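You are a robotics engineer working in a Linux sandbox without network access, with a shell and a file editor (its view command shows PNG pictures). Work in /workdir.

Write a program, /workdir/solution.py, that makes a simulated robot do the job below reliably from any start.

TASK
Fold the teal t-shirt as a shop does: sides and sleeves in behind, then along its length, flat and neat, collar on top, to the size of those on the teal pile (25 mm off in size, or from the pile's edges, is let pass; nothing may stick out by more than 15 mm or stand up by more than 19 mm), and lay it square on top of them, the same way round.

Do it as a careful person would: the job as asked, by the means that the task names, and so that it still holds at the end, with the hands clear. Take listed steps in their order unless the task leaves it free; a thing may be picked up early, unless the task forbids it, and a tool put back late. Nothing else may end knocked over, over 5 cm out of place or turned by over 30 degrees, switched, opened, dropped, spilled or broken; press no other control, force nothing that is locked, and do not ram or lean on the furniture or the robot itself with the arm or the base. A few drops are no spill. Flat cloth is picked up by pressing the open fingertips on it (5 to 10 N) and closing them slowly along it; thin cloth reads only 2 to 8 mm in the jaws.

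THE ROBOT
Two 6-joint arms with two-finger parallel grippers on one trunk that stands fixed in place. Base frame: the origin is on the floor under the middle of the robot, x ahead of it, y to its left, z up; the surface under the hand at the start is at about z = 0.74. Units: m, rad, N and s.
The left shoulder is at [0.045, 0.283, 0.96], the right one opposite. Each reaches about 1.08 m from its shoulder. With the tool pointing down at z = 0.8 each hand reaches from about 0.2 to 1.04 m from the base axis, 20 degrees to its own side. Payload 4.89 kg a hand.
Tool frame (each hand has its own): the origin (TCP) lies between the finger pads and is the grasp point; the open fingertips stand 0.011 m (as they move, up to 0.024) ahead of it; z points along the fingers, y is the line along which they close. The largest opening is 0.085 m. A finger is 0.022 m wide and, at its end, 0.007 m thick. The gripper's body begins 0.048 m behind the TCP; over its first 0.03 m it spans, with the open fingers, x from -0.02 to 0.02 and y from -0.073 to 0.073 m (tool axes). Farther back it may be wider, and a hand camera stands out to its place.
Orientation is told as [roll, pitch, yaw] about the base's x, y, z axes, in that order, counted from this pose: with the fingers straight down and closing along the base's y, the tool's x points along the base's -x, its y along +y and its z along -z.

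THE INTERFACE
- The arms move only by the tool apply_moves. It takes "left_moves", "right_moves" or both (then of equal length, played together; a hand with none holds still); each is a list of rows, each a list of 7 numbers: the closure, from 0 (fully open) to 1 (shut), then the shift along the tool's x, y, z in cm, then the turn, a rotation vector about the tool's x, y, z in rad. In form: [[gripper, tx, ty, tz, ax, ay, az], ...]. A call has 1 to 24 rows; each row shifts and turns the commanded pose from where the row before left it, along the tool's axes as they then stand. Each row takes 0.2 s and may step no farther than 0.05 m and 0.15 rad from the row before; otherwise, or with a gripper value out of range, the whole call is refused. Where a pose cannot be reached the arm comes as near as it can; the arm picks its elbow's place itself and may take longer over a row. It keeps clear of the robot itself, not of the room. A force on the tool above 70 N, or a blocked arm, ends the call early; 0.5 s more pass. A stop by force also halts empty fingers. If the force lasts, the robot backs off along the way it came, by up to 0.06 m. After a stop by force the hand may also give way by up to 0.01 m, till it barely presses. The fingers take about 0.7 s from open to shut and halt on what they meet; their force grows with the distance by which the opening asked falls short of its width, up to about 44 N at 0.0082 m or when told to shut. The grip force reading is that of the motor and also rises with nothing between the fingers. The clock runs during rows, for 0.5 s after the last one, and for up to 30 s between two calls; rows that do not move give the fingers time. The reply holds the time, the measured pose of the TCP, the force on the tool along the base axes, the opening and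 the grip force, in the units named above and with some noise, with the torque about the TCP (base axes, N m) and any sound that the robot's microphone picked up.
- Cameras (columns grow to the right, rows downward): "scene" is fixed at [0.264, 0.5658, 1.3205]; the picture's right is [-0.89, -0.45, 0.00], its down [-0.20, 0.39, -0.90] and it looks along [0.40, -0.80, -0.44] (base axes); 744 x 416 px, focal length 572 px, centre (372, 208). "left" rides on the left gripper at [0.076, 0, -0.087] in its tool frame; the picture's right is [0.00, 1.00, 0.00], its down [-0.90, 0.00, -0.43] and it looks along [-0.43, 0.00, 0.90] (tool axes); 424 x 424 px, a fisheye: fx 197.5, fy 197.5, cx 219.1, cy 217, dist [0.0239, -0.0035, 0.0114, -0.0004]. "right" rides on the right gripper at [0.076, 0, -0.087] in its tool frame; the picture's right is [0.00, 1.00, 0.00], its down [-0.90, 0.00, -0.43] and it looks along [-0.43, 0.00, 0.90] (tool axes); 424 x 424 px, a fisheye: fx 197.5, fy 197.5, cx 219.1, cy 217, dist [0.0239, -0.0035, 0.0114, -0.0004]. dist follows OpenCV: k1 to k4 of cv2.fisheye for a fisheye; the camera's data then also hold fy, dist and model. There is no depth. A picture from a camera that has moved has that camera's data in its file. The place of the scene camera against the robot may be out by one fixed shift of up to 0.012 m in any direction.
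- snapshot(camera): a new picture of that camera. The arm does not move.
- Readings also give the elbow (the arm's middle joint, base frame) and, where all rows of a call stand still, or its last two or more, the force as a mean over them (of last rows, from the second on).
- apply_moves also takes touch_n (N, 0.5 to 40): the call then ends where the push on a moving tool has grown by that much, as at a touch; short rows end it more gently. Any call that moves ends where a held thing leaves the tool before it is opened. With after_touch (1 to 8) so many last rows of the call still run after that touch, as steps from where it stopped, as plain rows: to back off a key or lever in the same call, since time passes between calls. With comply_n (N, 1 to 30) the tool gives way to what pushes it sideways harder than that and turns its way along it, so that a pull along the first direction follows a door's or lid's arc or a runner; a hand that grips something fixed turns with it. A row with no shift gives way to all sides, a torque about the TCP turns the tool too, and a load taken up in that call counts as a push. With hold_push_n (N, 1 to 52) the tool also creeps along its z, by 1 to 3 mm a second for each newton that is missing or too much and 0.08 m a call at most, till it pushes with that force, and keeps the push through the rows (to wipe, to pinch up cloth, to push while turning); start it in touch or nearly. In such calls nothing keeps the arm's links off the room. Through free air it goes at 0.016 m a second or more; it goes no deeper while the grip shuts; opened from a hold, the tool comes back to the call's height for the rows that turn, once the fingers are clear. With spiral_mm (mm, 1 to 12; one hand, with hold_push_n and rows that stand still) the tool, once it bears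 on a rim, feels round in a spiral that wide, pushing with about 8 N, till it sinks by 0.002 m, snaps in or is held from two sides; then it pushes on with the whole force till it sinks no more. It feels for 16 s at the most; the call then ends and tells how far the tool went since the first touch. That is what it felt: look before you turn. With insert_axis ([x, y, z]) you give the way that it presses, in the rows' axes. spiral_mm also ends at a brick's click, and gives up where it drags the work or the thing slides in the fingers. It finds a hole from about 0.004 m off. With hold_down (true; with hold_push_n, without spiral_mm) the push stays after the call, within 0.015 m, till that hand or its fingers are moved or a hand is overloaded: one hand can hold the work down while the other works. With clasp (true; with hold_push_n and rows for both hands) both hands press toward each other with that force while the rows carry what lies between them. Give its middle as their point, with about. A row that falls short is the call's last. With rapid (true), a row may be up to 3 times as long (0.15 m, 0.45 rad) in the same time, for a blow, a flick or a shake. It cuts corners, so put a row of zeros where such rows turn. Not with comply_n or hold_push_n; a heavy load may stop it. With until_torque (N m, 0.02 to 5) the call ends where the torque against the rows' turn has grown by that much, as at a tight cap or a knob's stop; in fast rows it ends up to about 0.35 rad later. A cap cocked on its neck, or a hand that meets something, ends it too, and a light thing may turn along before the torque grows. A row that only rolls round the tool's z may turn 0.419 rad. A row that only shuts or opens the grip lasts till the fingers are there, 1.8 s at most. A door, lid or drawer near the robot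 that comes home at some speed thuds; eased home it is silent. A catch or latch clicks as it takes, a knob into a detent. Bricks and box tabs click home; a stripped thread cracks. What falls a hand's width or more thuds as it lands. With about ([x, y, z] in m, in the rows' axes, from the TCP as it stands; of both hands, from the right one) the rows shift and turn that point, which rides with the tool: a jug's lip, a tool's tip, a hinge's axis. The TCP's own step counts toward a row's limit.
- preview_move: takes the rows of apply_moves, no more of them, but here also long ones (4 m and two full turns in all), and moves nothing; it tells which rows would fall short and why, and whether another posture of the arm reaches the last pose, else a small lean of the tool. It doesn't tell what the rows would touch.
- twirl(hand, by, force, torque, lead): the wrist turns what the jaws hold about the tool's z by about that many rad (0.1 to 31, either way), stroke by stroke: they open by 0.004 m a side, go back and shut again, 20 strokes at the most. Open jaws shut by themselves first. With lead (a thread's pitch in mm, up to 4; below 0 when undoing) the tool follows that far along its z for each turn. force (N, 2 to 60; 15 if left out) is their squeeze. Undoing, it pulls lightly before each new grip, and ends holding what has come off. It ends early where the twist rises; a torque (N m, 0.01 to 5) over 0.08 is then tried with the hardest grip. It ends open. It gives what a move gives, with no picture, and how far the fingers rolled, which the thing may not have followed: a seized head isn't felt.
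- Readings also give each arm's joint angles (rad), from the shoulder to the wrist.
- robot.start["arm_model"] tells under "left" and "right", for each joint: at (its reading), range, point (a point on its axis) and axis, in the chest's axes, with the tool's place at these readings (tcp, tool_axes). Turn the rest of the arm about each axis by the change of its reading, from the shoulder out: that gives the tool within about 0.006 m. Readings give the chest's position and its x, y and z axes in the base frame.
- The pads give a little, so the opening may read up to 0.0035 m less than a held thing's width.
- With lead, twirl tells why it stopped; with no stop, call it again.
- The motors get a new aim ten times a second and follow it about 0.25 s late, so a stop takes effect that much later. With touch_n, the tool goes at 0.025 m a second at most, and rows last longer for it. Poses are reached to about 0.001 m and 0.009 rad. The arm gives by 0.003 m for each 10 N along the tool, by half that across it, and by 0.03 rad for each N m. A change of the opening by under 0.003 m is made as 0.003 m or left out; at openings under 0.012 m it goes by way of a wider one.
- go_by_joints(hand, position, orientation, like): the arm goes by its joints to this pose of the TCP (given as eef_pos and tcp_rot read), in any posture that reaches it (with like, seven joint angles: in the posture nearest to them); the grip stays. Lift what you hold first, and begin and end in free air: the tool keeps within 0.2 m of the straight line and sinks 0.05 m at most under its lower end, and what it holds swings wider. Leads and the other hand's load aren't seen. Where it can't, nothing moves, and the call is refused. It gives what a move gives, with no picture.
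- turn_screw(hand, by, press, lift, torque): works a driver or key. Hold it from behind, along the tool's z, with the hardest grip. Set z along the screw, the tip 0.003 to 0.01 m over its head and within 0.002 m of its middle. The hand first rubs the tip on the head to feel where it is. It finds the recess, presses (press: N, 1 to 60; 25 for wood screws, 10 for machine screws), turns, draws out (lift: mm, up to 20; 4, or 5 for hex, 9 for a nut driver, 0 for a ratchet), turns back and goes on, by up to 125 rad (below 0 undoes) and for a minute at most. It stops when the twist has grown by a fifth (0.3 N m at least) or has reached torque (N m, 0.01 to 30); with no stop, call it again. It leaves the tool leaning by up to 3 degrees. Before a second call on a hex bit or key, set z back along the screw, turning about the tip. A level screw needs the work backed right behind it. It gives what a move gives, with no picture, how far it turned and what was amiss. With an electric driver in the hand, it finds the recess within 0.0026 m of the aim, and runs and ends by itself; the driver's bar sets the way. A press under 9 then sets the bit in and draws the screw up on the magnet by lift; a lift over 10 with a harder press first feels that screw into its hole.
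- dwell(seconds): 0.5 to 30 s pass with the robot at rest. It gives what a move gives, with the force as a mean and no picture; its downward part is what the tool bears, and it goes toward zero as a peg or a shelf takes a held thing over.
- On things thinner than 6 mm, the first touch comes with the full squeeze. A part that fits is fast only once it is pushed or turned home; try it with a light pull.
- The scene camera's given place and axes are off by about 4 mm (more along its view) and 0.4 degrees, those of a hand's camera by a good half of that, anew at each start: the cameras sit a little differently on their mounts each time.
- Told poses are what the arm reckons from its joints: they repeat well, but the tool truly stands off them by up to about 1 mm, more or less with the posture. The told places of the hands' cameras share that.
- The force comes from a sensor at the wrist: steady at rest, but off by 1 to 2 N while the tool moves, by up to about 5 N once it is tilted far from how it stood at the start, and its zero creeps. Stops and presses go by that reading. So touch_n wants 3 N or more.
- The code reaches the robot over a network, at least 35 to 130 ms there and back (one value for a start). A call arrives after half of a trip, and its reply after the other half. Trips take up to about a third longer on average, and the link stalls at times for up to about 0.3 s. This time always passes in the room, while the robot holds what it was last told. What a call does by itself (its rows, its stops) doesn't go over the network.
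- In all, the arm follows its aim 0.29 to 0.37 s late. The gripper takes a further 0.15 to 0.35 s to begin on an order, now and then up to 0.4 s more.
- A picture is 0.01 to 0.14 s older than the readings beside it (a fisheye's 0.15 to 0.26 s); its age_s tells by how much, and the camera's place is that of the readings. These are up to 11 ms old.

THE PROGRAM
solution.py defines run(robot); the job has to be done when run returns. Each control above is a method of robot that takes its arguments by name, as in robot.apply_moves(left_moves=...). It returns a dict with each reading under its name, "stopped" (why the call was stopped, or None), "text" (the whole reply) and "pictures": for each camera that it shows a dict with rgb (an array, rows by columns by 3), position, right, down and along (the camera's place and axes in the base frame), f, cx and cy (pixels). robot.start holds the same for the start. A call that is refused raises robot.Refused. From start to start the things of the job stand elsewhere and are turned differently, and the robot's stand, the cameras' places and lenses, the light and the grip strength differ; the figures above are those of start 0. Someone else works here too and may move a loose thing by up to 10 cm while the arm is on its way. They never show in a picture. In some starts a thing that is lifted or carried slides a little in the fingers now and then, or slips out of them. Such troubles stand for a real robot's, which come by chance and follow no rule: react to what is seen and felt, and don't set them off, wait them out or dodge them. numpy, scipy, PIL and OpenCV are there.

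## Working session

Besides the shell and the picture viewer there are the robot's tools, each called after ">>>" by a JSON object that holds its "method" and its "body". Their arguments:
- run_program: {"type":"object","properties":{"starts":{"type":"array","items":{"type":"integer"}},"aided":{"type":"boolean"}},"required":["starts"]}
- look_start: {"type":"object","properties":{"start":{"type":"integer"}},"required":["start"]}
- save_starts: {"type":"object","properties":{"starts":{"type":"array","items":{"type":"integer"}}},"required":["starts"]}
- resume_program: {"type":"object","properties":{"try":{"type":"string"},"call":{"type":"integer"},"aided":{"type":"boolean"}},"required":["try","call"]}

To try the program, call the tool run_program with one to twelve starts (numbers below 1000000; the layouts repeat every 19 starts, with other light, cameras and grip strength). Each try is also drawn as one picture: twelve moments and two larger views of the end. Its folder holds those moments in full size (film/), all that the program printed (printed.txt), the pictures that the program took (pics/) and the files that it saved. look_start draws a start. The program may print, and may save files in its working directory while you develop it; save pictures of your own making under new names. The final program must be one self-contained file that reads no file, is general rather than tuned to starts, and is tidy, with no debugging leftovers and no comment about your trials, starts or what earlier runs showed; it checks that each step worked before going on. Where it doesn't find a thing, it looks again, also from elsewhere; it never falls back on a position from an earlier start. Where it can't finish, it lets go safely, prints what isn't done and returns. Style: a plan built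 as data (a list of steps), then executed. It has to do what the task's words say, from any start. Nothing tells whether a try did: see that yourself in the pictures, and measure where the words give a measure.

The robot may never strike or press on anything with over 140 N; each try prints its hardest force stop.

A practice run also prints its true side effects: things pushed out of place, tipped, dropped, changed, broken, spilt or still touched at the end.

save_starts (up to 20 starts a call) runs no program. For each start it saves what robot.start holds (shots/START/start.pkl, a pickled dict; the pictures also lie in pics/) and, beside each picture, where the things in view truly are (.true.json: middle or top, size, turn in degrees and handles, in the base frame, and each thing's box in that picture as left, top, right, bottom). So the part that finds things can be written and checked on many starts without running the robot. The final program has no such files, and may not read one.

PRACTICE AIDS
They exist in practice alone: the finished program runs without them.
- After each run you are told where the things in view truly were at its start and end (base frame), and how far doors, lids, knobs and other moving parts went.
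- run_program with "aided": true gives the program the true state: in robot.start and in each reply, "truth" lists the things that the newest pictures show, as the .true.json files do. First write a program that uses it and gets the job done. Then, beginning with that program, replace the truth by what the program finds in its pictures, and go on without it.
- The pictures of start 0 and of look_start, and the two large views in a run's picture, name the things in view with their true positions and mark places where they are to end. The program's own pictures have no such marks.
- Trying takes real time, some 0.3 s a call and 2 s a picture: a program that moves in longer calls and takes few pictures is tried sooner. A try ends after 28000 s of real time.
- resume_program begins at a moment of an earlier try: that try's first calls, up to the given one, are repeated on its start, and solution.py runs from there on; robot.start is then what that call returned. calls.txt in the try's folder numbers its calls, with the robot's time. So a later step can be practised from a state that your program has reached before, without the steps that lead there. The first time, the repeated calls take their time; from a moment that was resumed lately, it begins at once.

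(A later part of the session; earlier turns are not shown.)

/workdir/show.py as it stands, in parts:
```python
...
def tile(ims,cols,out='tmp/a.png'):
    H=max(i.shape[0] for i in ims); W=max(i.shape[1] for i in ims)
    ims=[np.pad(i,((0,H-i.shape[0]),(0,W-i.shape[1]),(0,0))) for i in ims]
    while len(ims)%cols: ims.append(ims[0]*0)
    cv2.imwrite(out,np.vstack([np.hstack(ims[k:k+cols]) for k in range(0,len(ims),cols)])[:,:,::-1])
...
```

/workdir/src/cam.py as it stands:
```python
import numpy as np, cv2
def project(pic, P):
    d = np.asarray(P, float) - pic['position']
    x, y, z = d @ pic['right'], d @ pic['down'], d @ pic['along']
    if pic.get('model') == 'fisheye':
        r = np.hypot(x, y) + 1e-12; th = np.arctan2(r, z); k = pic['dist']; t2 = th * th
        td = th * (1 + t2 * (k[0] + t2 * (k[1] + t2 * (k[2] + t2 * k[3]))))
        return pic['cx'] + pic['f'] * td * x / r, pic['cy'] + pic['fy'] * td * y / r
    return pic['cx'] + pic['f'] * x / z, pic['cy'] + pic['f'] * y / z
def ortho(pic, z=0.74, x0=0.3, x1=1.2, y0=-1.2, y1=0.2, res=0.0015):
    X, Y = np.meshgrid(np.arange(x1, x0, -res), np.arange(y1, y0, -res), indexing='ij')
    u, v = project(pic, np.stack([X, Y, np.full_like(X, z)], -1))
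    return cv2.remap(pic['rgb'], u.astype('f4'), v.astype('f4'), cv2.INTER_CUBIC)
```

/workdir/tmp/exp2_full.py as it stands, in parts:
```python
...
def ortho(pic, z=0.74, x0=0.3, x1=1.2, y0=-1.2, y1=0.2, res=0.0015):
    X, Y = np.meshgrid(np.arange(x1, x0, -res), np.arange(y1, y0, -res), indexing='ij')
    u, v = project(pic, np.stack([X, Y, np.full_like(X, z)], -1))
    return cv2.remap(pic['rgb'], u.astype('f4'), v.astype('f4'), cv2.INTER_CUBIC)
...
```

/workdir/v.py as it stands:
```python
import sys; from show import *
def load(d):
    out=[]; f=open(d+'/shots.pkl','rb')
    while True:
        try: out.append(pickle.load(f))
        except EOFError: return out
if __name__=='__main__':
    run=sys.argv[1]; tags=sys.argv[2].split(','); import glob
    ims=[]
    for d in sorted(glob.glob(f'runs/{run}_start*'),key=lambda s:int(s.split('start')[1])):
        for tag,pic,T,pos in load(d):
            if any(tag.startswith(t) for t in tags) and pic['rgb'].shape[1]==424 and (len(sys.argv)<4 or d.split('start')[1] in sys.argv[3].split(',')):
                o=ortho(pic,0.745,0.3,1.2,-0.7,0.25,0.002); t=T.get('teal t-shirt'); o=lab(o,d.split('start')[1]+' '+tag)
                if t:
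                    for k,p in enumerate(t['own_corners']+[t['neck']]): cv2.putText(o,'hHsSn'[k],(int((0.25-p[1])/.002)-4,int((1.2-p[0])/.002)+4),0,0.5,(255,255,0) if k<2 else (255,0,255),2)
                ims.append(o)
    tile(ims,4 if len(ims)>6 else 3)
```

View /workdir/tmp/a.png

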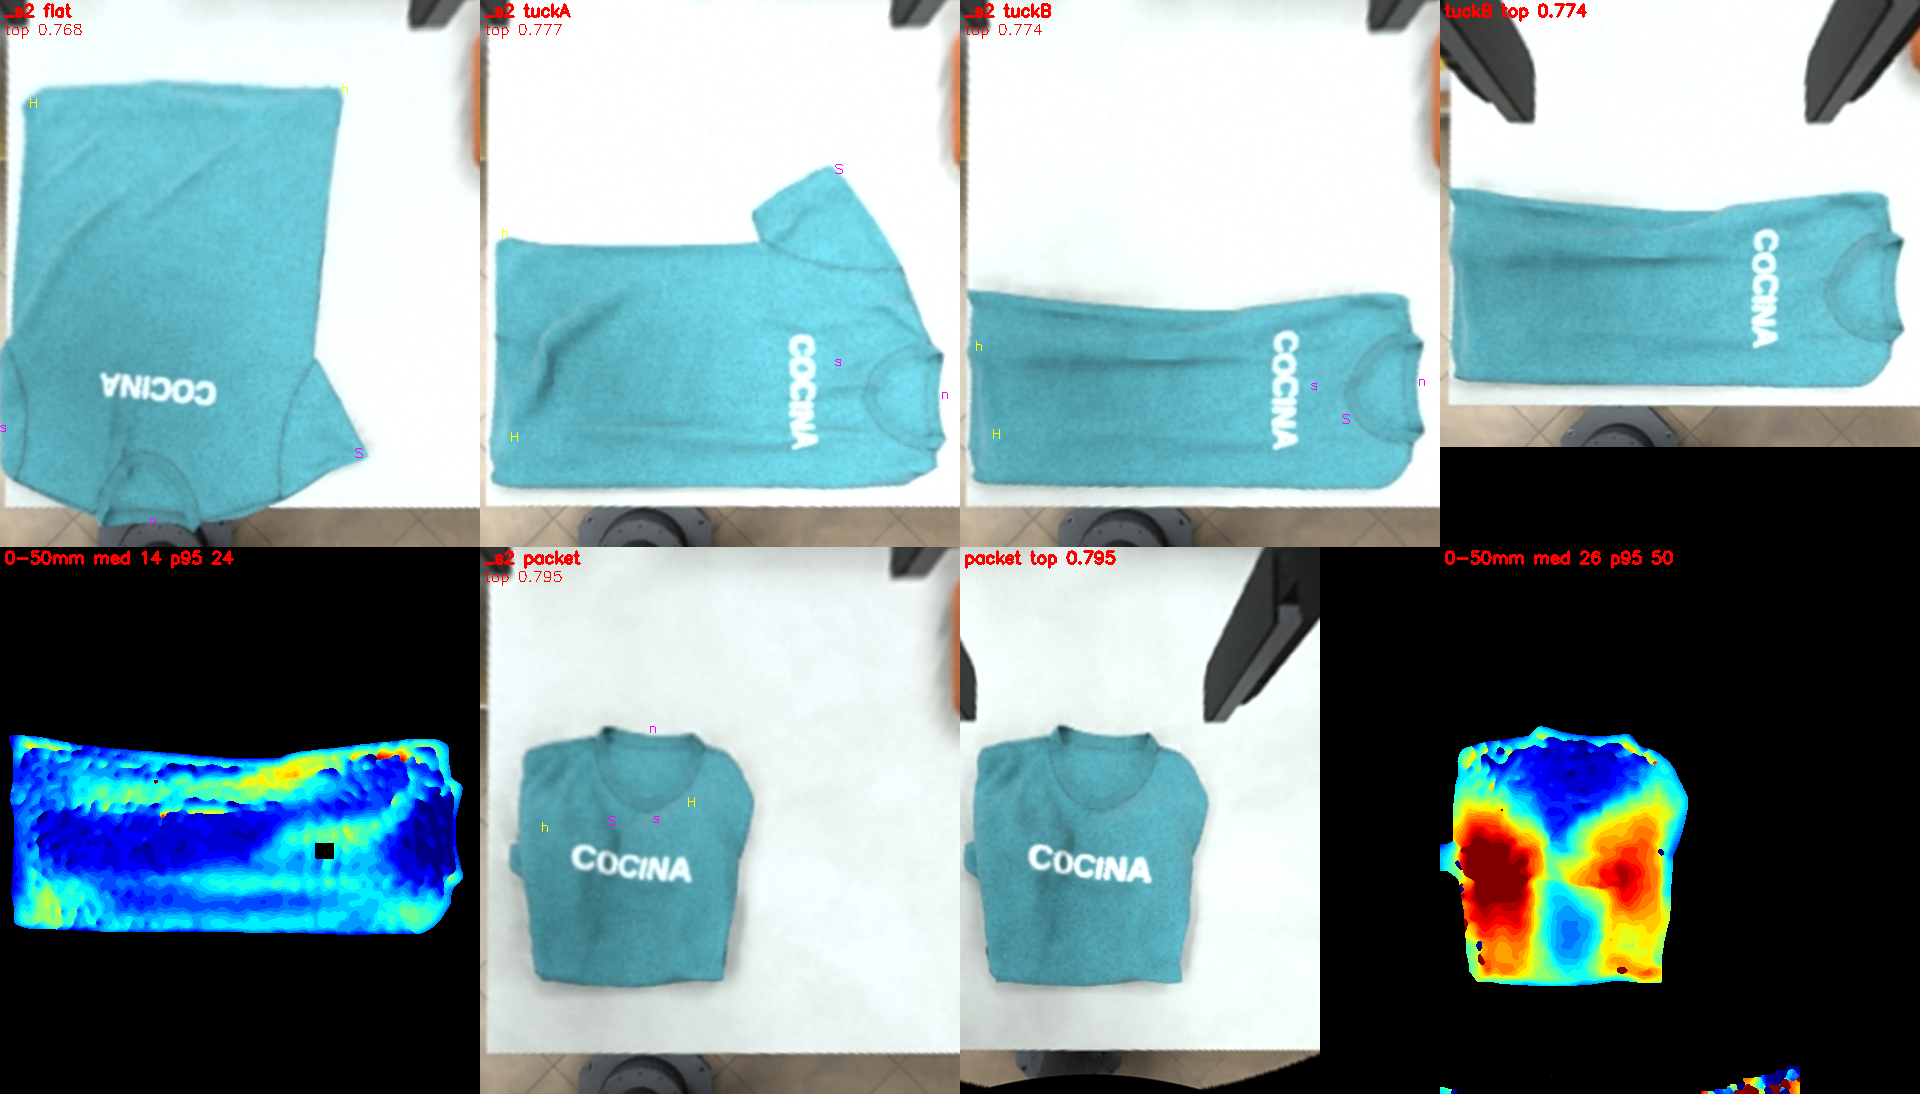

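View /workdir/start0/pics/000_scene.png

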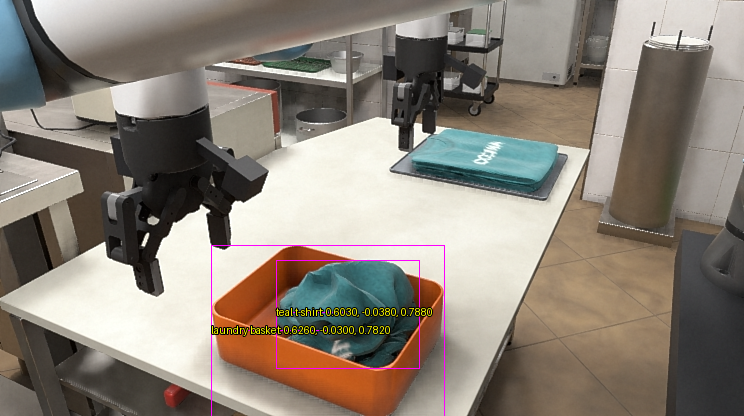

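View /workdir/runs/020_start2/film.png

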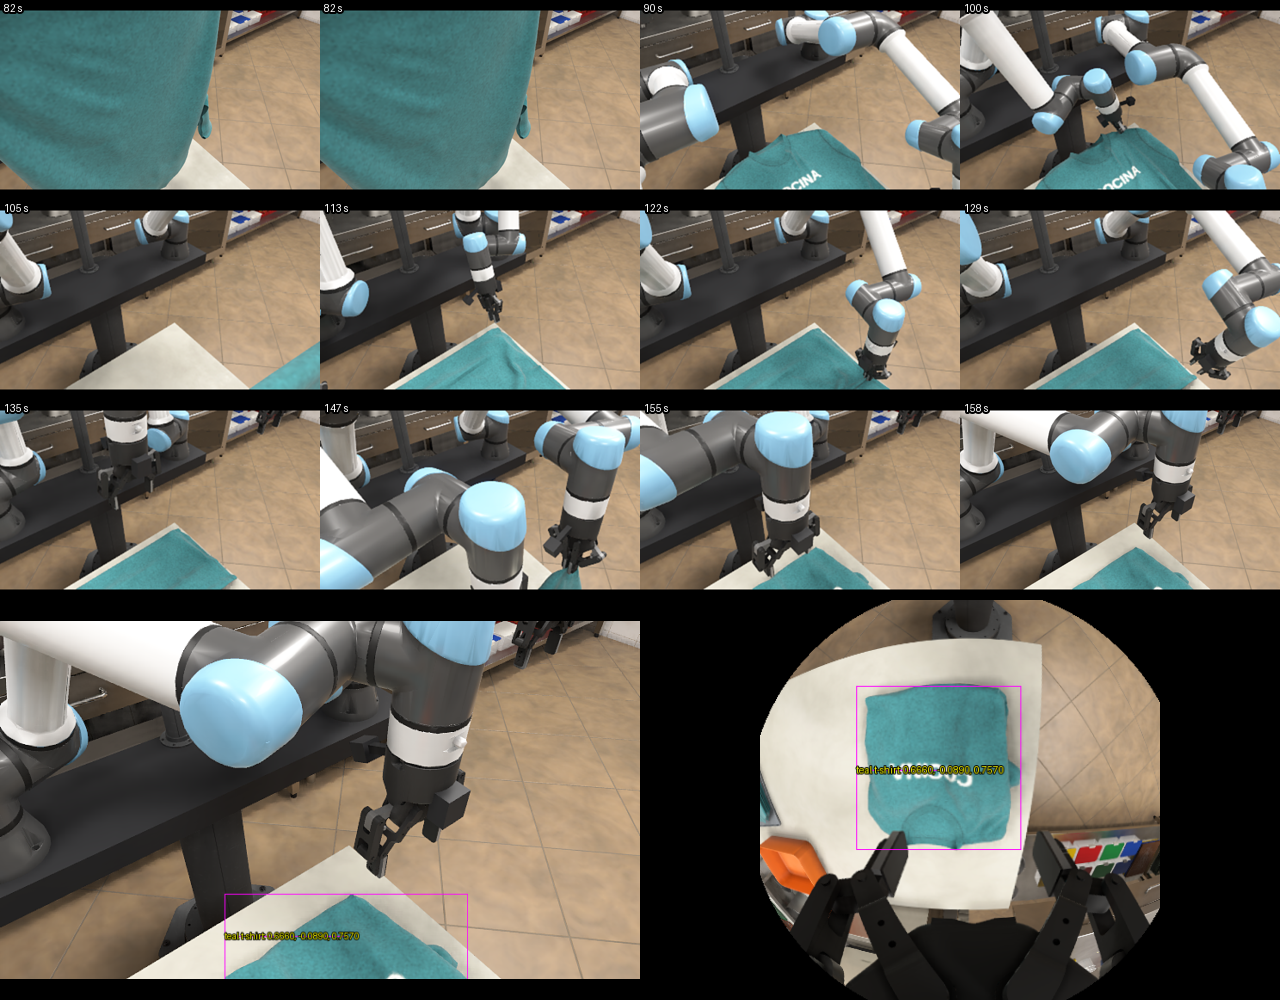

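```bash
cd /workdir; python3 -c "
import pickle,numpy as np
for s in range(0,19):
    try:
        d=pickle.load(open(f'shots/{s}/start.pkl','rb')); p=d['pictures']['scene']; print(s,np.round(p['position'],2),np.round(p['along'],2),round(p['f']))
    except Exception as e: print(s,e)
"; cat runs/020_start2/printed.txt | head -30; cat show.py
```

```text
0 [0.26 0.57 1.32] [ 0.4  -0.8  -0.44] 572
1 [ 0.1  -0.65  1.22] [ 0.59  0.75 -0.3 ] 572
2 [ 0.91 -0.36  1.49] [-0.58  0.46 -0.67] 572
3 [1.07 0.11 1.4 ] [-0.79 -0.09 -0.61] 572
4 [0.99 0.15 1.47] [-0.63 -0.38 -0.68] 572
5 [ 0.98 -0.17  1.51] [-0.68  0.08 -0.73] 572
6 [ 0.96 -0.23  1.43] [-0.68  0.28 -0.67] 572
7 [0.29 0.34 1.55] [ 0.33 -0.6  -0.73] 572
8 [ 0.14 -0.7   1.36] [ 0.56  0.71 -0.43] 572
9 [ 0.98 -0.26  1.32] [-0.77  0.36 -0.53] 572
10 [ 0.95 -0.01  1.56] [-0.63 -0.05 -0.77] 572
11 [ 1.   -0.46  1.45] [-0.58  0.5  -0.65] 572
12 [1.02 0.27 1.3 ] [-0.78 -0.36 -0.51] 572
13 [0.85 0.21 1.46] [-0.55 -0.37 -0.75] 572
14 [ 1.11 -0.21  1.84] [-0.59  0.1  -0.8 ] 572
15 [ 0.22 -0.78  1.16] [ 0.47  0.86 -0.22] 572
16 [ 0.02 -0.48  1.21] [ 0.73  0.61 -0.3 ] 572
17 [0.97 0.44 1.4 ] [-0.56 -0.6  -0.57] 572
18 [ 0.82 -0.29  1.57] [-0.4   0.48 -0.78] 572
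import sys,pickle,cv2,numpy as np; sys.path.insert(0,'src')
from cam import *
def tile(ims,cols,out='tmp/a.png'):
    H=max(i.shape[0] for i in ims); W=max(i.shape[1] for i in ims)
    ims=[np.pad(i,((0,H-i.shape[0]),(0,W-i.shape[1]),(0,0))) for i in ims]
    while len(ims)%cols: ims.append(ims[0]*0)
    cv2.imwrite(out,np.vstack([np.hstack(ims[k:k+cols]) for k in range(0,len(ims),cols)])[:,:,::-1])
def lab(im,t):
    im=np.ascontiguousarray(im).copy(); cv2.putText(im,t,(4,16),0,0.55,(255,0,0),2); return im
def marks(im,pic,T):
    t=T.get('teal t-shirt')
    if t:
        for k,p in enumerate(t['own_corners']+[t['neck']]):
            u,v=project(pic,p); cv2.putText(im,'hHsSn'[k],(int(u)-4,int(v)+4),0,0.4,(255,255,0) if k<2 else (255,0,255),1)
    return im
```

```bash
cd /workdir
python3 - <<'E'
from v import *
import glob
for d in ['runs/004_start1','runs/007_start0','runs/010_start0']:
    for t,p,T,pos in load(d): print(d,t,p['rgb'].shape,np.round(p['position'],2),np.round(p['along'],2),list(T))
T=load('runs/007_start0')[0][2]
for k,v in T.items(): print(k,v)
E
cat src/exp2.py | sed -n 15,70p; python3 v.py 007 laid0,laid1
```

```text
        for leg,to in zip(legs,[To(place(gap,0.08),gap,yaw),To(place(gap,0.015),rot=R),To(place(gap),rot=R),To(place(0.02),0.02,rot=R),To(place(0.),0.,rot=R)]): leg[h]=to
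    rig.move(*legs)
    return all(rig.holds(h) for h in spots)
def run(robot):
    rig=Rig(robot); L,R=rig.arm['left'],rig.arm['right']; m=rig.move
    key=int(round(robot.start['left_eef_pos'][0]*1e4)); T=robot.start['truth']; bx=[t for t in T if t['name']=='laundry basket'][0]['centre']
    var={(626,-30):0,(623,-28):1,(558,-12):2,(626,-20):3,(580,-30):4,(617,-28):5}.get((round(bx[0]*1000),round(bx[1]*1000)),0); log('var',var)
    m(dict(right=To((0.72,-0.7,1.1)))); snap(rig,'right'); T=rig.truth
    tray=T['uniform tray']; c=np.array(tray['centre']); yaw=np.radians(tray['yaw']+90); u=at(left_of(heading(yaw)),0)
    p=at(c+u*(0.1575+0.025),0.7535); e=p-u*(0.014+c[1]+0.9); Rt=tool(yaw+np.pi/2)
    m(dict(right=To(p+0.1*UP,OPEN,yaw+np.pi/2)),dict(right=To(p),step=0.04),dict(right=To(e),step=0.03),dict(right=To(e+u*0.01)),dict(right=To(e+u*0.01+0.15*UP)),dict(right=To((0.62,-0.3,1.05),yaw=0.)))
    snap(rig,'right'); T=rig.truth
    b=T['laundry basket']; bc=np.array(b['centre']); yaw=np.radians(b['yaw']+90); u=at(left_of(heading(yaw)),0)
    s=np.array(T['teal t-shirt']['centre']); rim=at(bc-u*0.108,0.81); zg=0.83 if var%2==0 else 0.855
    if var%2: s=s+[-0.02,0.02,0]
    m(dict(left=To(at(s,0.98))),dict(left=To(at(s,zg)),step=0.07),dict(left=To(gap=0.)),dict(left=To(at(s,1.1))),dict(left=To((0.55,0.1,1.5)),right=To(rim+0.09*UP,0.05,yaw)),dict(right=To(rim),step=0.05),dict(right=To(gap=0.)))
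    Rb=tool(-np.pi/2)
    m(dict(right=To(rim+0.004*UP)),dict(right=To((0.9,-0.4,0.814),yaw=-np.pi/2,rot=Rb),step=0.09),dict(right=To((0.905,-0.72,0.814),rot=Rb),step=0.09),dict(right=To((0.905,-0.72,0.81),rot=Rb)),dict(right=To(gap=0.05)),dict(right=To((0.88,-0.72,0.92))),
      dict(right=To((0.68,-0.65,1.1),OPEN,0.),left=To((0.6,-0.3,1.35))),dict(left=To((0.6,0.15,0.88)),step=0.09),dict(right=To((0.68,-0.3,1.05))))
    def tip_of(cam,holder,tag):
        P=cloth_pts(snap(rig,cam,tag)); hp=rig.arm[holder].pos[:2]; P=P[(P[:,1]-hp[1])*SIDE[cam]>0.05]
        tip=P[np.argsort(-np.linalg.norm(P-hp,axis=1))[:6]].mean(0); d=inward(P,tip); log('tip',tip,d)
        return tip+0.012*d,d
    p,d=tip_of('right','left','drag1'); pinch(rig,{'right':(p,d)})
    m(dict(left=To(gap=OPEN),right=To(at(p,0.80))),dict(left=To((0.55,0.35,1.05),yaw=0.),right=To(at(p,1.1),yaw=0.3)),dict(right=To((0.6,0.02,1.56))),dict(right=To(),rows=2),dict(right=To((0.6,-0.55,1.05)),step=0.09),dict(left=To((0.68,0.0,1.05))))
    p,d=tip_of('left','right','drag2'); pinch(rig,{'left':(p,d)})
    def both(x,z,D,y=-0.25,yaw=None,**k): return dict(left=To((x,y+D/2,z),yaw=yaw),right=To((x,y-D/2,z),yaw=yaw),**k)
    def stretch(x,z,D,y):
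        for h in HANDS: pass
        m(dict(left=To(L.pos+[0,0.09,0],rot=L.rot),right=To(R.pos-[0,0.09,0],rot=R.rot),step=0.01),touch_n=4.0)
        D=L.pos[1]-R.pos[1]; log('stretched',D); return D-0.015
    def look(tag):
        pic=snap(rig,'right',tag); T=rig.truth['teal t-shirt']; return cloth_pts(pic),np.array(T['own_corners'])[:,:2]
    D=0.58
    for k in range(3):
        m(dict(left=To(L.pos+[0,0,0.1]),right=To(R.pos+[0,0,0.1])),both(0.62,1.36,D,yaw=0.)); D=stretch(0.62,1.36,D,-0.25); snap(rig,'left','hold'); snap(rig,'scene','hold')
        own=np.array(rig.truth['teal t-shirt']['own_corners']); sleeves=min(own[2,2],own[3,2])>1.22
        if var//2==1: m(both(0.94,1.36,D,step=0.145),both(0.8,1.12,D,step=0.145),both(0.44,0.79,D,step=0.1),dict(left=To(gap=0.05),right=To(gap=0.05)),both(0.44,0.9,D+0.04),dict(left=To((0.55,0.3,1.1),OPEN),right=To((0.78,-0.25,1.2),OPEN)))
        else: m(both(0.94,1.33,D),both(0.44,0.79,D,step=0.09),dict(left=To(gap=0.05),right=To(gap=0.05)),both(0.44,0.9,D+0.04),dict(left=To((0.55,0.3,1.1),OPEN),right=To((0.78,-0.25,1.2),OPEN)))
        P,own=look('laid%d'%k)
        pts=own[:2] if sleeves else own[2:]; pts=pts[np.argsort(-pts[:,1])]; sp={}
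        for h,q in zip(HANDS,pts):
            d=inward(P,q); sp[h]=(q+0.015*d,d)
        if not pinch(rig,sp): log('missed')
        if sleeves: break
        D=0.52
    y=-0.19; D=0.36
    m(dict(left=To(L.pos+[-0.03,0,0.1]),right=To(R.pos+[-0.03,0,0.1])),both(0.6,1.44,D,y,yaw=0.)); D=stretch(0.6,1.44,D,y); snap(rig,'left','hem'); snap(rig,'scene','hem')
    end=[dict(left=To(gap=0.04),right=To(gap=0.04)),both(0.97,0.9,D+0.04,y),dict(left=To((0.6,0.3,1.1),OPEN),right=To((0.78,y,1.2),OPEN))]
    if var%2==0: m(both(0.33,1.42,D,y,step=0.1),both(0.35,1.1,D,y,step=0.1),both(0.6,0.9,D,y,step=0.07),both(1.0,0.79,D,y,step=0.07),*end)
    else: m(both(0.33,1.42,D,y,step=0.14),both(0.55,1.12,D,y,step=0.13),both(1.0,0.79,D,y,step=0.1),*end)
    snap(rig,'right','flat'); snap(rig,'scene','flat')Traceback (most recent call last):
  File "<stdin>", line 4, in <module>
ValueError: not enough values to unpack (expected 4, got 2)
```

View /workdir/tmp/a.png

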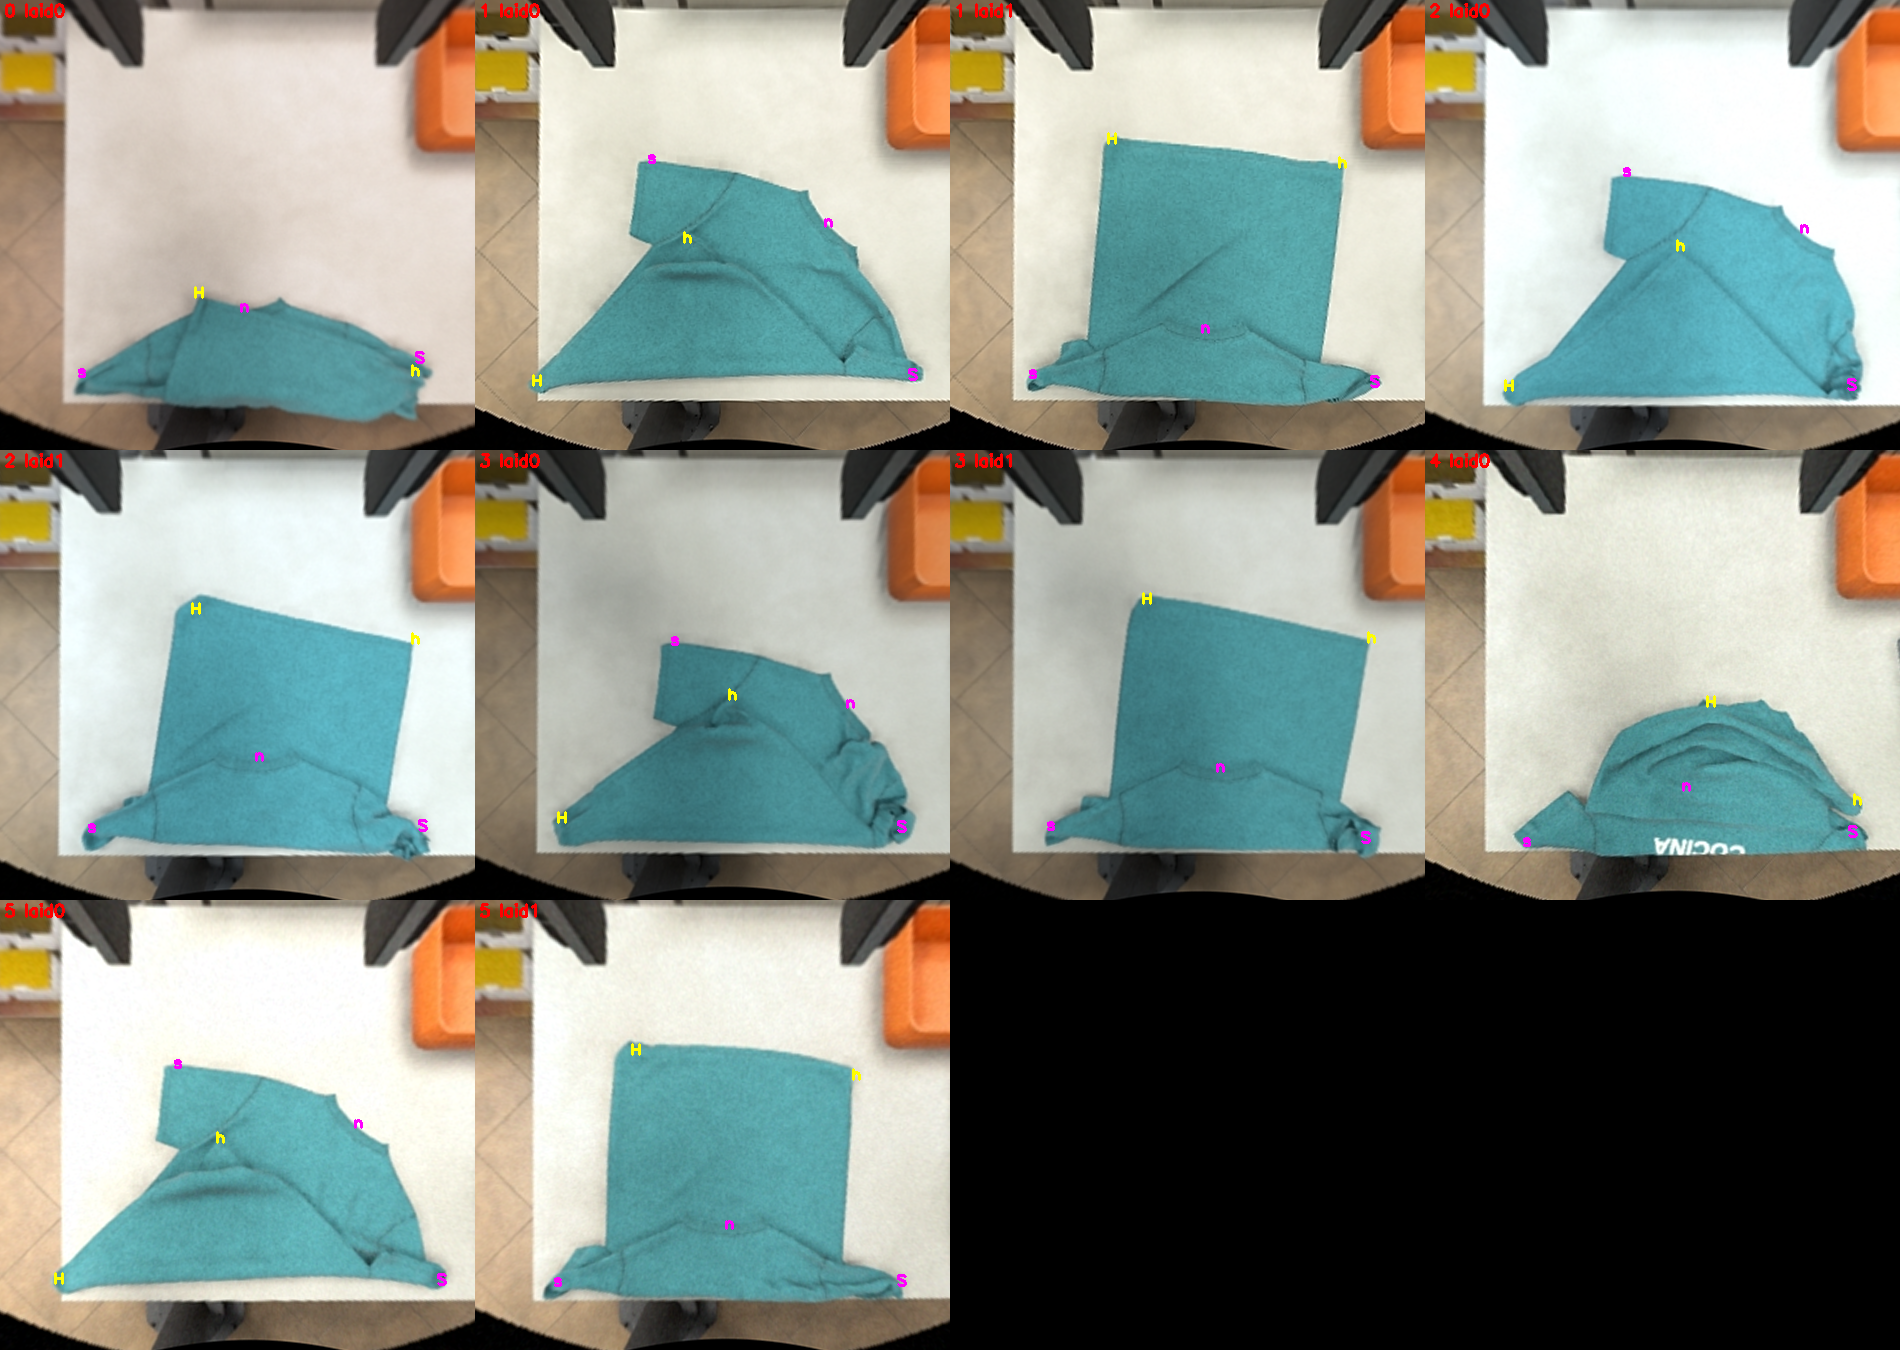

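```bash
cd /workdir; cat runs/004_start1/solution.py | tail -20; python3 - <<'E'
from v import *
import glob
S=load('runs/004_start1'); print(type(S[0]),len(S))
for d in ['runs/007_start0','runs/010_start0']:
    for t,p,T,pos in load(d): print(d,t,p['rgb'].shape,np.round(p['position'],2),np.round(p['along'],2),list(T))
T=load('runs/007_start0')[0][2]
for k,v in T.items(): print(k,v)
ims=[]
for k in range(1,13):
    d=pickle.load(open(f'shots/{k}/start.pkl','rb')); print(k,np.round(d['left_eef_pos'],2),np.round(d['right_eef_pos'],2))
E
ls shots
```

```text
        n = 1
        for h in tg:
            p, R = tg[h]
            p = np.array(p, float); R = s.rot[h] if R is None else R
            tg[h] = (p, R)
            n = max(n, int(np.ceil(np.linalg.norm(p - s.pos[h]) / step)), int(np.ceil(Rot.from_matrix(s.rot[h].T @ R).magnitude() / turn)))
        rows = {h: s.rows(h, *tg[h], n) for h in tg}
        for i in range(0, n, 24):
            s.last = s.robot.apply_moves(**{h + '_moves': rows[h][i:i + 24] for h in tg}, **kw)
            if s.last['stopped']: break
        for h in tg: s.sync(h)
        return s.last
def run(robot):
    a = Arms(robot); shots = []
    t=time.time()
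    for p in [(0.68,-0.2,1.13),(0.72,-0.8,1.1)]:
        a.go(right=(p, down()), step=0.13, rapid=True)
        r = robot.snapshot(camera='right'); shots.append((r['pictures']['right'], r['truth']))
    pickle.dump(shots, open('shots.pkl', 'wb'))
    print('wall %.0f %.0f'%(t%10000, time.time()%10000))
<class 'list'> 1
runs/007_start0  (424, 424, 3) [ 0.64 -0.7   1.19] [ 0.43  0.   -0.9 ] ['teal t-shirt', 'laundry basket', 'folded teal t-shirt', 'uniform tray']
runs/007_start0  (424, 424, 3) [ 0.54 -0.3   1.14] [ 0.43 -0.   -0.9 ] ['teal t-shirt', 'laundry basket']
runs/007_start0 drag1 (424, 424, 3) [ 0.6  -0.3   1.14] [ 0.43 -0.   -0.9 ] ['teal t-shirt', 'brown carton left top flap']
runs/007_start0 drag2 (424, 424, 3) [0.61 0.   1.14] [ 0.43  0.   -0.9 ] ['teal t-shirt', 'folded teal t-shirt']
runs/007_start0 hold (424, 424, 3) [0.53 0.1  1.42] [ 0.63 -0.15 -0.76] ['teal t-shirt']
runs/007_start0 hold (416, 744, 3) [0.26 0.57 1.32] [ 0.4  -0.8  -0.44] ['teal t-shirt']
runs/007_start0 laid0 (424, 424, 3) [ 0.7  -0.25  1.29] [ 0.43 -0.   -0.9 ] ['teal t-shirt']
runs/007_start0 hem (424, 424, 3) [0.5  0.06 1.48] [ 0.78 -0.27 -0.56] ['teal t-shirt']
runs/007_start0 hem (416, 744, 3) [0.26 0.57 1.32] [ 0.4  -0.8  -0.44] ['teal t-shirt']
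runs/007_start0 flat (424, 424, 3) [ 0.7  -0.2   1.28] [ 0.52  0.02 -0.86] ['teal t-shirt']
runs/007_start0 flat (416, 744, 3) [0.26 0.57 1.32] [ 0.4  -0.8  -0.44] ['teal t-shirt']
runs/010_start0 tray (424, 424, 3) [ 0.64 -0.7   1.19] [ 0.43  0.   -0.9 ] ['teal t-shirt', 'folded teal t-shirt', 'laundry basket', 'uniform tray']
runs/010_start0 basket (424, 424, 3) [ 0.54 -0.3   1.14] [ 0.43  0.   -0.9 ] ['teal t-shirt', 'laundry basket']
runs/010_start0 drag1 (424, 424, 3) [ 0.6  -0.09  1.18] [ 0.5  -0.06 -0.87] ['teal t-shirt', 'folded teal t-shirt', 'uniform tray']
runs/010_start0 drag2 (424, 424, 3) [ 0.6  -0.25  1.14] [ 0.43 -0.   -0.9 ] ['teal t-shirt']
runs/010_start0 laid0 (424, 424, 3) [ 0.7  -0.22  1.33] [ 0.59  0.05 -0.8 ] ['teal t-shirt']
runs/010_start0 laid1 (424, 424, 3) [ 0.7  -0.22  1.33] [ 0.59  0.05 -0.8 ] ['teal t-shirt']
runs/010_start0 flat (424, 424, 3) [ 0.7  -0.23  1.33] [ 0.59  0.03 -0.8 ] ['teal t-shirt']
runs/010_start0 sleeves (424, 424, 3) [ 0.7  -0.23  1.33] [ 0.59  0.03 -0.81] ['teal t-shirt']
runs/010_start0 packet (424, 424, 3) [ 0.7  -0.23  1.33] [ 0.6   0.03 -0.8 ] ['teal t-shirt']
runs/010_start0 packet (416, 744, 3) [0.26 0.57 1.32] [ 0.4  -0.8  -0.44] ['teal t-shirt']
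runs/010_start0 tray2 (424, 424, 3) [ 0.64 -0.75  1.19] [ 0.43 -0.02 -0.9 ] ['teal t-shirt', 'folded teal t-shirt', 'uniform tray']
runs/010_start0 tray3 (424, 424, 3) [ 0.61 -0.19  1.24] [ 0.43 -0.01 -0.9 ] ['teal t-shirt', 'folded teal t-shirt', 'uniform tray']
runs/010_start0 done (424, 424, 3) [ 0.65 -0.22  1.19] [ 0.43 -0.01 -0.9 ] ['teal t-shirt', 'folded teal t-shirt', 'uniform tray']
runs/010_start0 done (416, 744, 3) [0.26 0.57 1.32] [ 0.4  -0.8  -0.44] ['teal t-shirt', 'folded teal t-shirt', 'uniform tray']
teal t-shirt {'name': 'teal t-shirt', 'centre': [0.603, -0.038, 0.788], 'corners': [[0.752, -0.101, 0.752], [0.705, 0.047, 0.746], [0.527, 0.025, 0.805], [0.533, -0.129, 0.747]], 'top_z': 0.888, 'own_corners': [[0.612, -0.132, 0.748], [0.584, -0.027, 0.746], [0.734, -0.118, 0.756], [0.544, -0.108, 0.745]], 'lies_open': 0.12, 'neck': [0.636, 0.073, 0.748]}
laundry basket {'name': 'laundry basket', 'centre': [0.626, -0.03, 0.782], 'size': [0.22, 0.29, 0.085], 'yaw': -90.0, 'tilt': 0, 'foot_top_z': [0.74, 0.825]}
folded teal t-shirt {'name': 'folded teal t-shirt', 'centre': [0.648, -0.836, 0.753], 'size': [0.286, 0.372, 0.02], 'yaw': -90.0, 'tilt': 0, 'foot_top_z': [0.74, 0.766]}
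uniform tray {'name': 'uniform tray', 'centre': [0.639, -0.837, 0.745], 'size': [0.315, 0.402, 0.01], 'yaw': -89.0, 'tilt': 0, 'foot_top_z': [0.74, 0.75]}
1 [0.54 0.25 1.08] [ 0.57 -0.33  1.07]
2 [0.56 0.21 1.13] [ 0.58 -0.31  1.12]
3 [0.61 0.29 1.06] [ 0.51 -0.23  1.12]
4 [0.54 0.14 1.07] [ 0.66 -0.36  1.07]
5 [0.54 0.14 1.05] [ 0.63 -0.36  1.04]
6 [0.53 0.17 1.12] [ 0.51 -0.23  1.1 ]
7 [0.59 0.15 1.1 ] [ 0.65 -0.28  1.06]
8 [0.54 0.16 1.1 ] [ 0.69 -0.41  1.06]
9 [0.53 0.17 1.09] [ 0.51 -0.23  1.02]
10 [0.58 0.23 1.07] [ 0.63 -0.32  1.05]
11 [0.62 0.19 1.06] [ 0.68 -0.39  1.02]
12 [0.56 0.25 1.03] [ 0.52 -0.21  1.05]
0
1
10
11
12
13
14
15
16
17
18
2
3
4
5
6
7
8
9
```

```bash
cd /workdir; python3 - <<'E'
from v import *
ims=[]
for k in range(1,13):
    S=load(f'runs/004_start{k}')[0]; p,T=S[1]; T={t['name']:t for t in T}
    o=ortho(p,0.75,0.35,1.2,-1.12,-0.5,0.0018); ims.append(lab(o,str(k)))
    f=T['folded teal t-shirt']; t=T['uniform tray']; print(k,f['centre'],f['size'],f['yaw'],f['foot_top_z'],'|',t['centre'],t['size'],t['yaw'])
tile(ims,6)
ims=[]
for k in range(1,13):
    S=load(f'runs/004_start{k}')[0]; p,T=S[0]; T={t['name']:t for t in T}
    o=ortho(p,0.825,0.35,0.9,-0.3,0.25,0.0018); ims.append(lab(o,str(k)))
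    f=T['laundry basket']; t=T['teal t-shirt']; print(k,f['centre'],f['size'],f['yaw'],'|',t['centre'],t['top_z'],t['own_corners'][3])
tile(ims,6,'tmp/b.png')
E
```

```text
1 [0.664, -0.728, 0.753] [0.286, 0.372, 0.02] -93.0 [0.74, 0.766] | [0.653, -0.725, 0.745] [0.315, 0.402, 0.01] -93.0
2 [0.656, -0.756, 0.753] [0.286, 0.372, 0.02] -86.0 [0.74, 0.766] | [0.647, -0.762, 0.745] [0.315, 0.402, 0.01] -85.0
3 [0.653, -0.795, 0.753] [0.286, 0.372, 0.02] -87.0 [0.74, 0.766] | [0.645, -0.799, 0.745] [0.315, 0.402, 0.01] -86.0
4 [0.646, -0.783, 0.753] [0.286, 0.372, 0.02] -80.0 [0.74, 0.766] | [0.638, -0.788, 0.745] [0.315, 0.402, 0.01] -80.0
5 [0.661, -0.722, 0.753] [0.286, 0.372, 0.02] -91.0 [0.74, 0.766] | [0.651, -0.722, 0.745] [0.315, 0.402, 0.01] -90.0
6 [0.655, -0.835, 0.753] [0.286, 0.372, 0.02] -91.0 [0.74, 0.766] | [0.645, -0.835, 0.745] [0.315, 0.402, 0.01] -90.0
7 [0.645, -0.832, 0.753] [0.286, 0.372, 0.02] -84.0 [0.74, 0.766] | [0.637, -0.84, 0.745] [0.315, 0.402, 0.01] -84.0
8 [0.655, -0.805, 0.753] [0.286, 0.372, 0.02] -83.0 [0.74, 0.766] | [0.647, -0.813, 0.745] [0.315, 0.402, 0.01] -82.0
9 [0.655, -0.835, 0.753] [0.286, 0.372, 0.02] -91.0 [0.74, 0.766] | [0.645, -0.835, 0.745] [0.315, 0.402, 0.01] -90.0
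10 [0.662, -0.83, 0.753] [0.286, 0.372, 0.02] -93.0 [0.74, 0.766] | [0.651, -0.827, 0.745] [0.315, 0.402, 0.01] -93.0
11 [0.662, -0.782, 0.753] [0.286, 0.372, 0.02] -85.0 [0.74, 0.766] | [0.654, -0.79, 0.745] [0.315, 0.402, 0.01] -84.0
12 [0.663, -0.795, 0.753] [0.286, 0.372, 0.02] -87.0 [0.74, 0.766] | [0.654, -0.799, 0.745] [0.315, 0.402, 0.01] -87.0
1 [0.623, -0.028, 0.782] [0.22, 0.29, 0.085] -83.0 | [0.601, -0.038, 0.788] 0.888 [0.55, -0.114, 0.745]
2 [0.558, -0.012, 0.782] [0.22, 0.29, 0.085] -90.0 | [0.535, -0.02, 0.788] 0.888 [0.475, -0.089, 0.745]
3 [0.626, -0.02, 0.782] [0.22, 0.29, 0.085] -99.0 | [0.602, -0.025, 0.788] 0.888 [0.533, -0.085, 0.745]
4 [0.58, -0.03, 0.782] [0.22, 0.29, 0.085] -88.0 | [0.558, -0.039, 0.788] 0.888 [0.501, -0.111, 0.745]
5 [0.617, -0.028, 0.782] [0.22, 0.29, 0.085] -89.0 | [0.595, -0.037, 0.788] 0.888 [0.537, -0.108, 0.745]
6 [0.621, -0.011, 0.782] [0.22, 0.29, 0.085] -85.0 | [0.599, -0.021, 0.788] 0.888 [0.545, -0.096, 0.745]
7 [0.567, -0.03, 0.782] [0.22, 0.29, 0.085] -87.0 | [0.545, -0.04, 0.788] 0.888 [0.489, -0.112, 0.745]
8 [0.607, -0.028, 0.782] [0.22, 0.29, 0.085] -86.0 | [0.585, -0.038, 0.788] 0.888 [0.53, -0.111, 0.745]
9 [0.569, -0.004, 0.782] [0.22, 0.29, 0.085] -93.0 | [0.546, -0.011, 0.788] 0.888 [0.483, -0.078, 0.745]
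10 [0.603, -0.009, 0.782] [0.22, 0.29, 0.085] -90.0 | [0.58, -0.017, 0.788] 0.888 [0.52, -0.086, 0.745]
11 [0.622, -0.026, 0.782] [0.22, 0.29, 0.085] -91.0 | [0.599, -0.033, 0.788] 0.888 [0.538, -0.102, 0.745]
12 [0.617, -0.024, 0.782] [0.22, 0.29, 0.085] -89.0 | [0.594, -0.032, 0.788] 0.888 [0.535, -0.102, 0.745]
```

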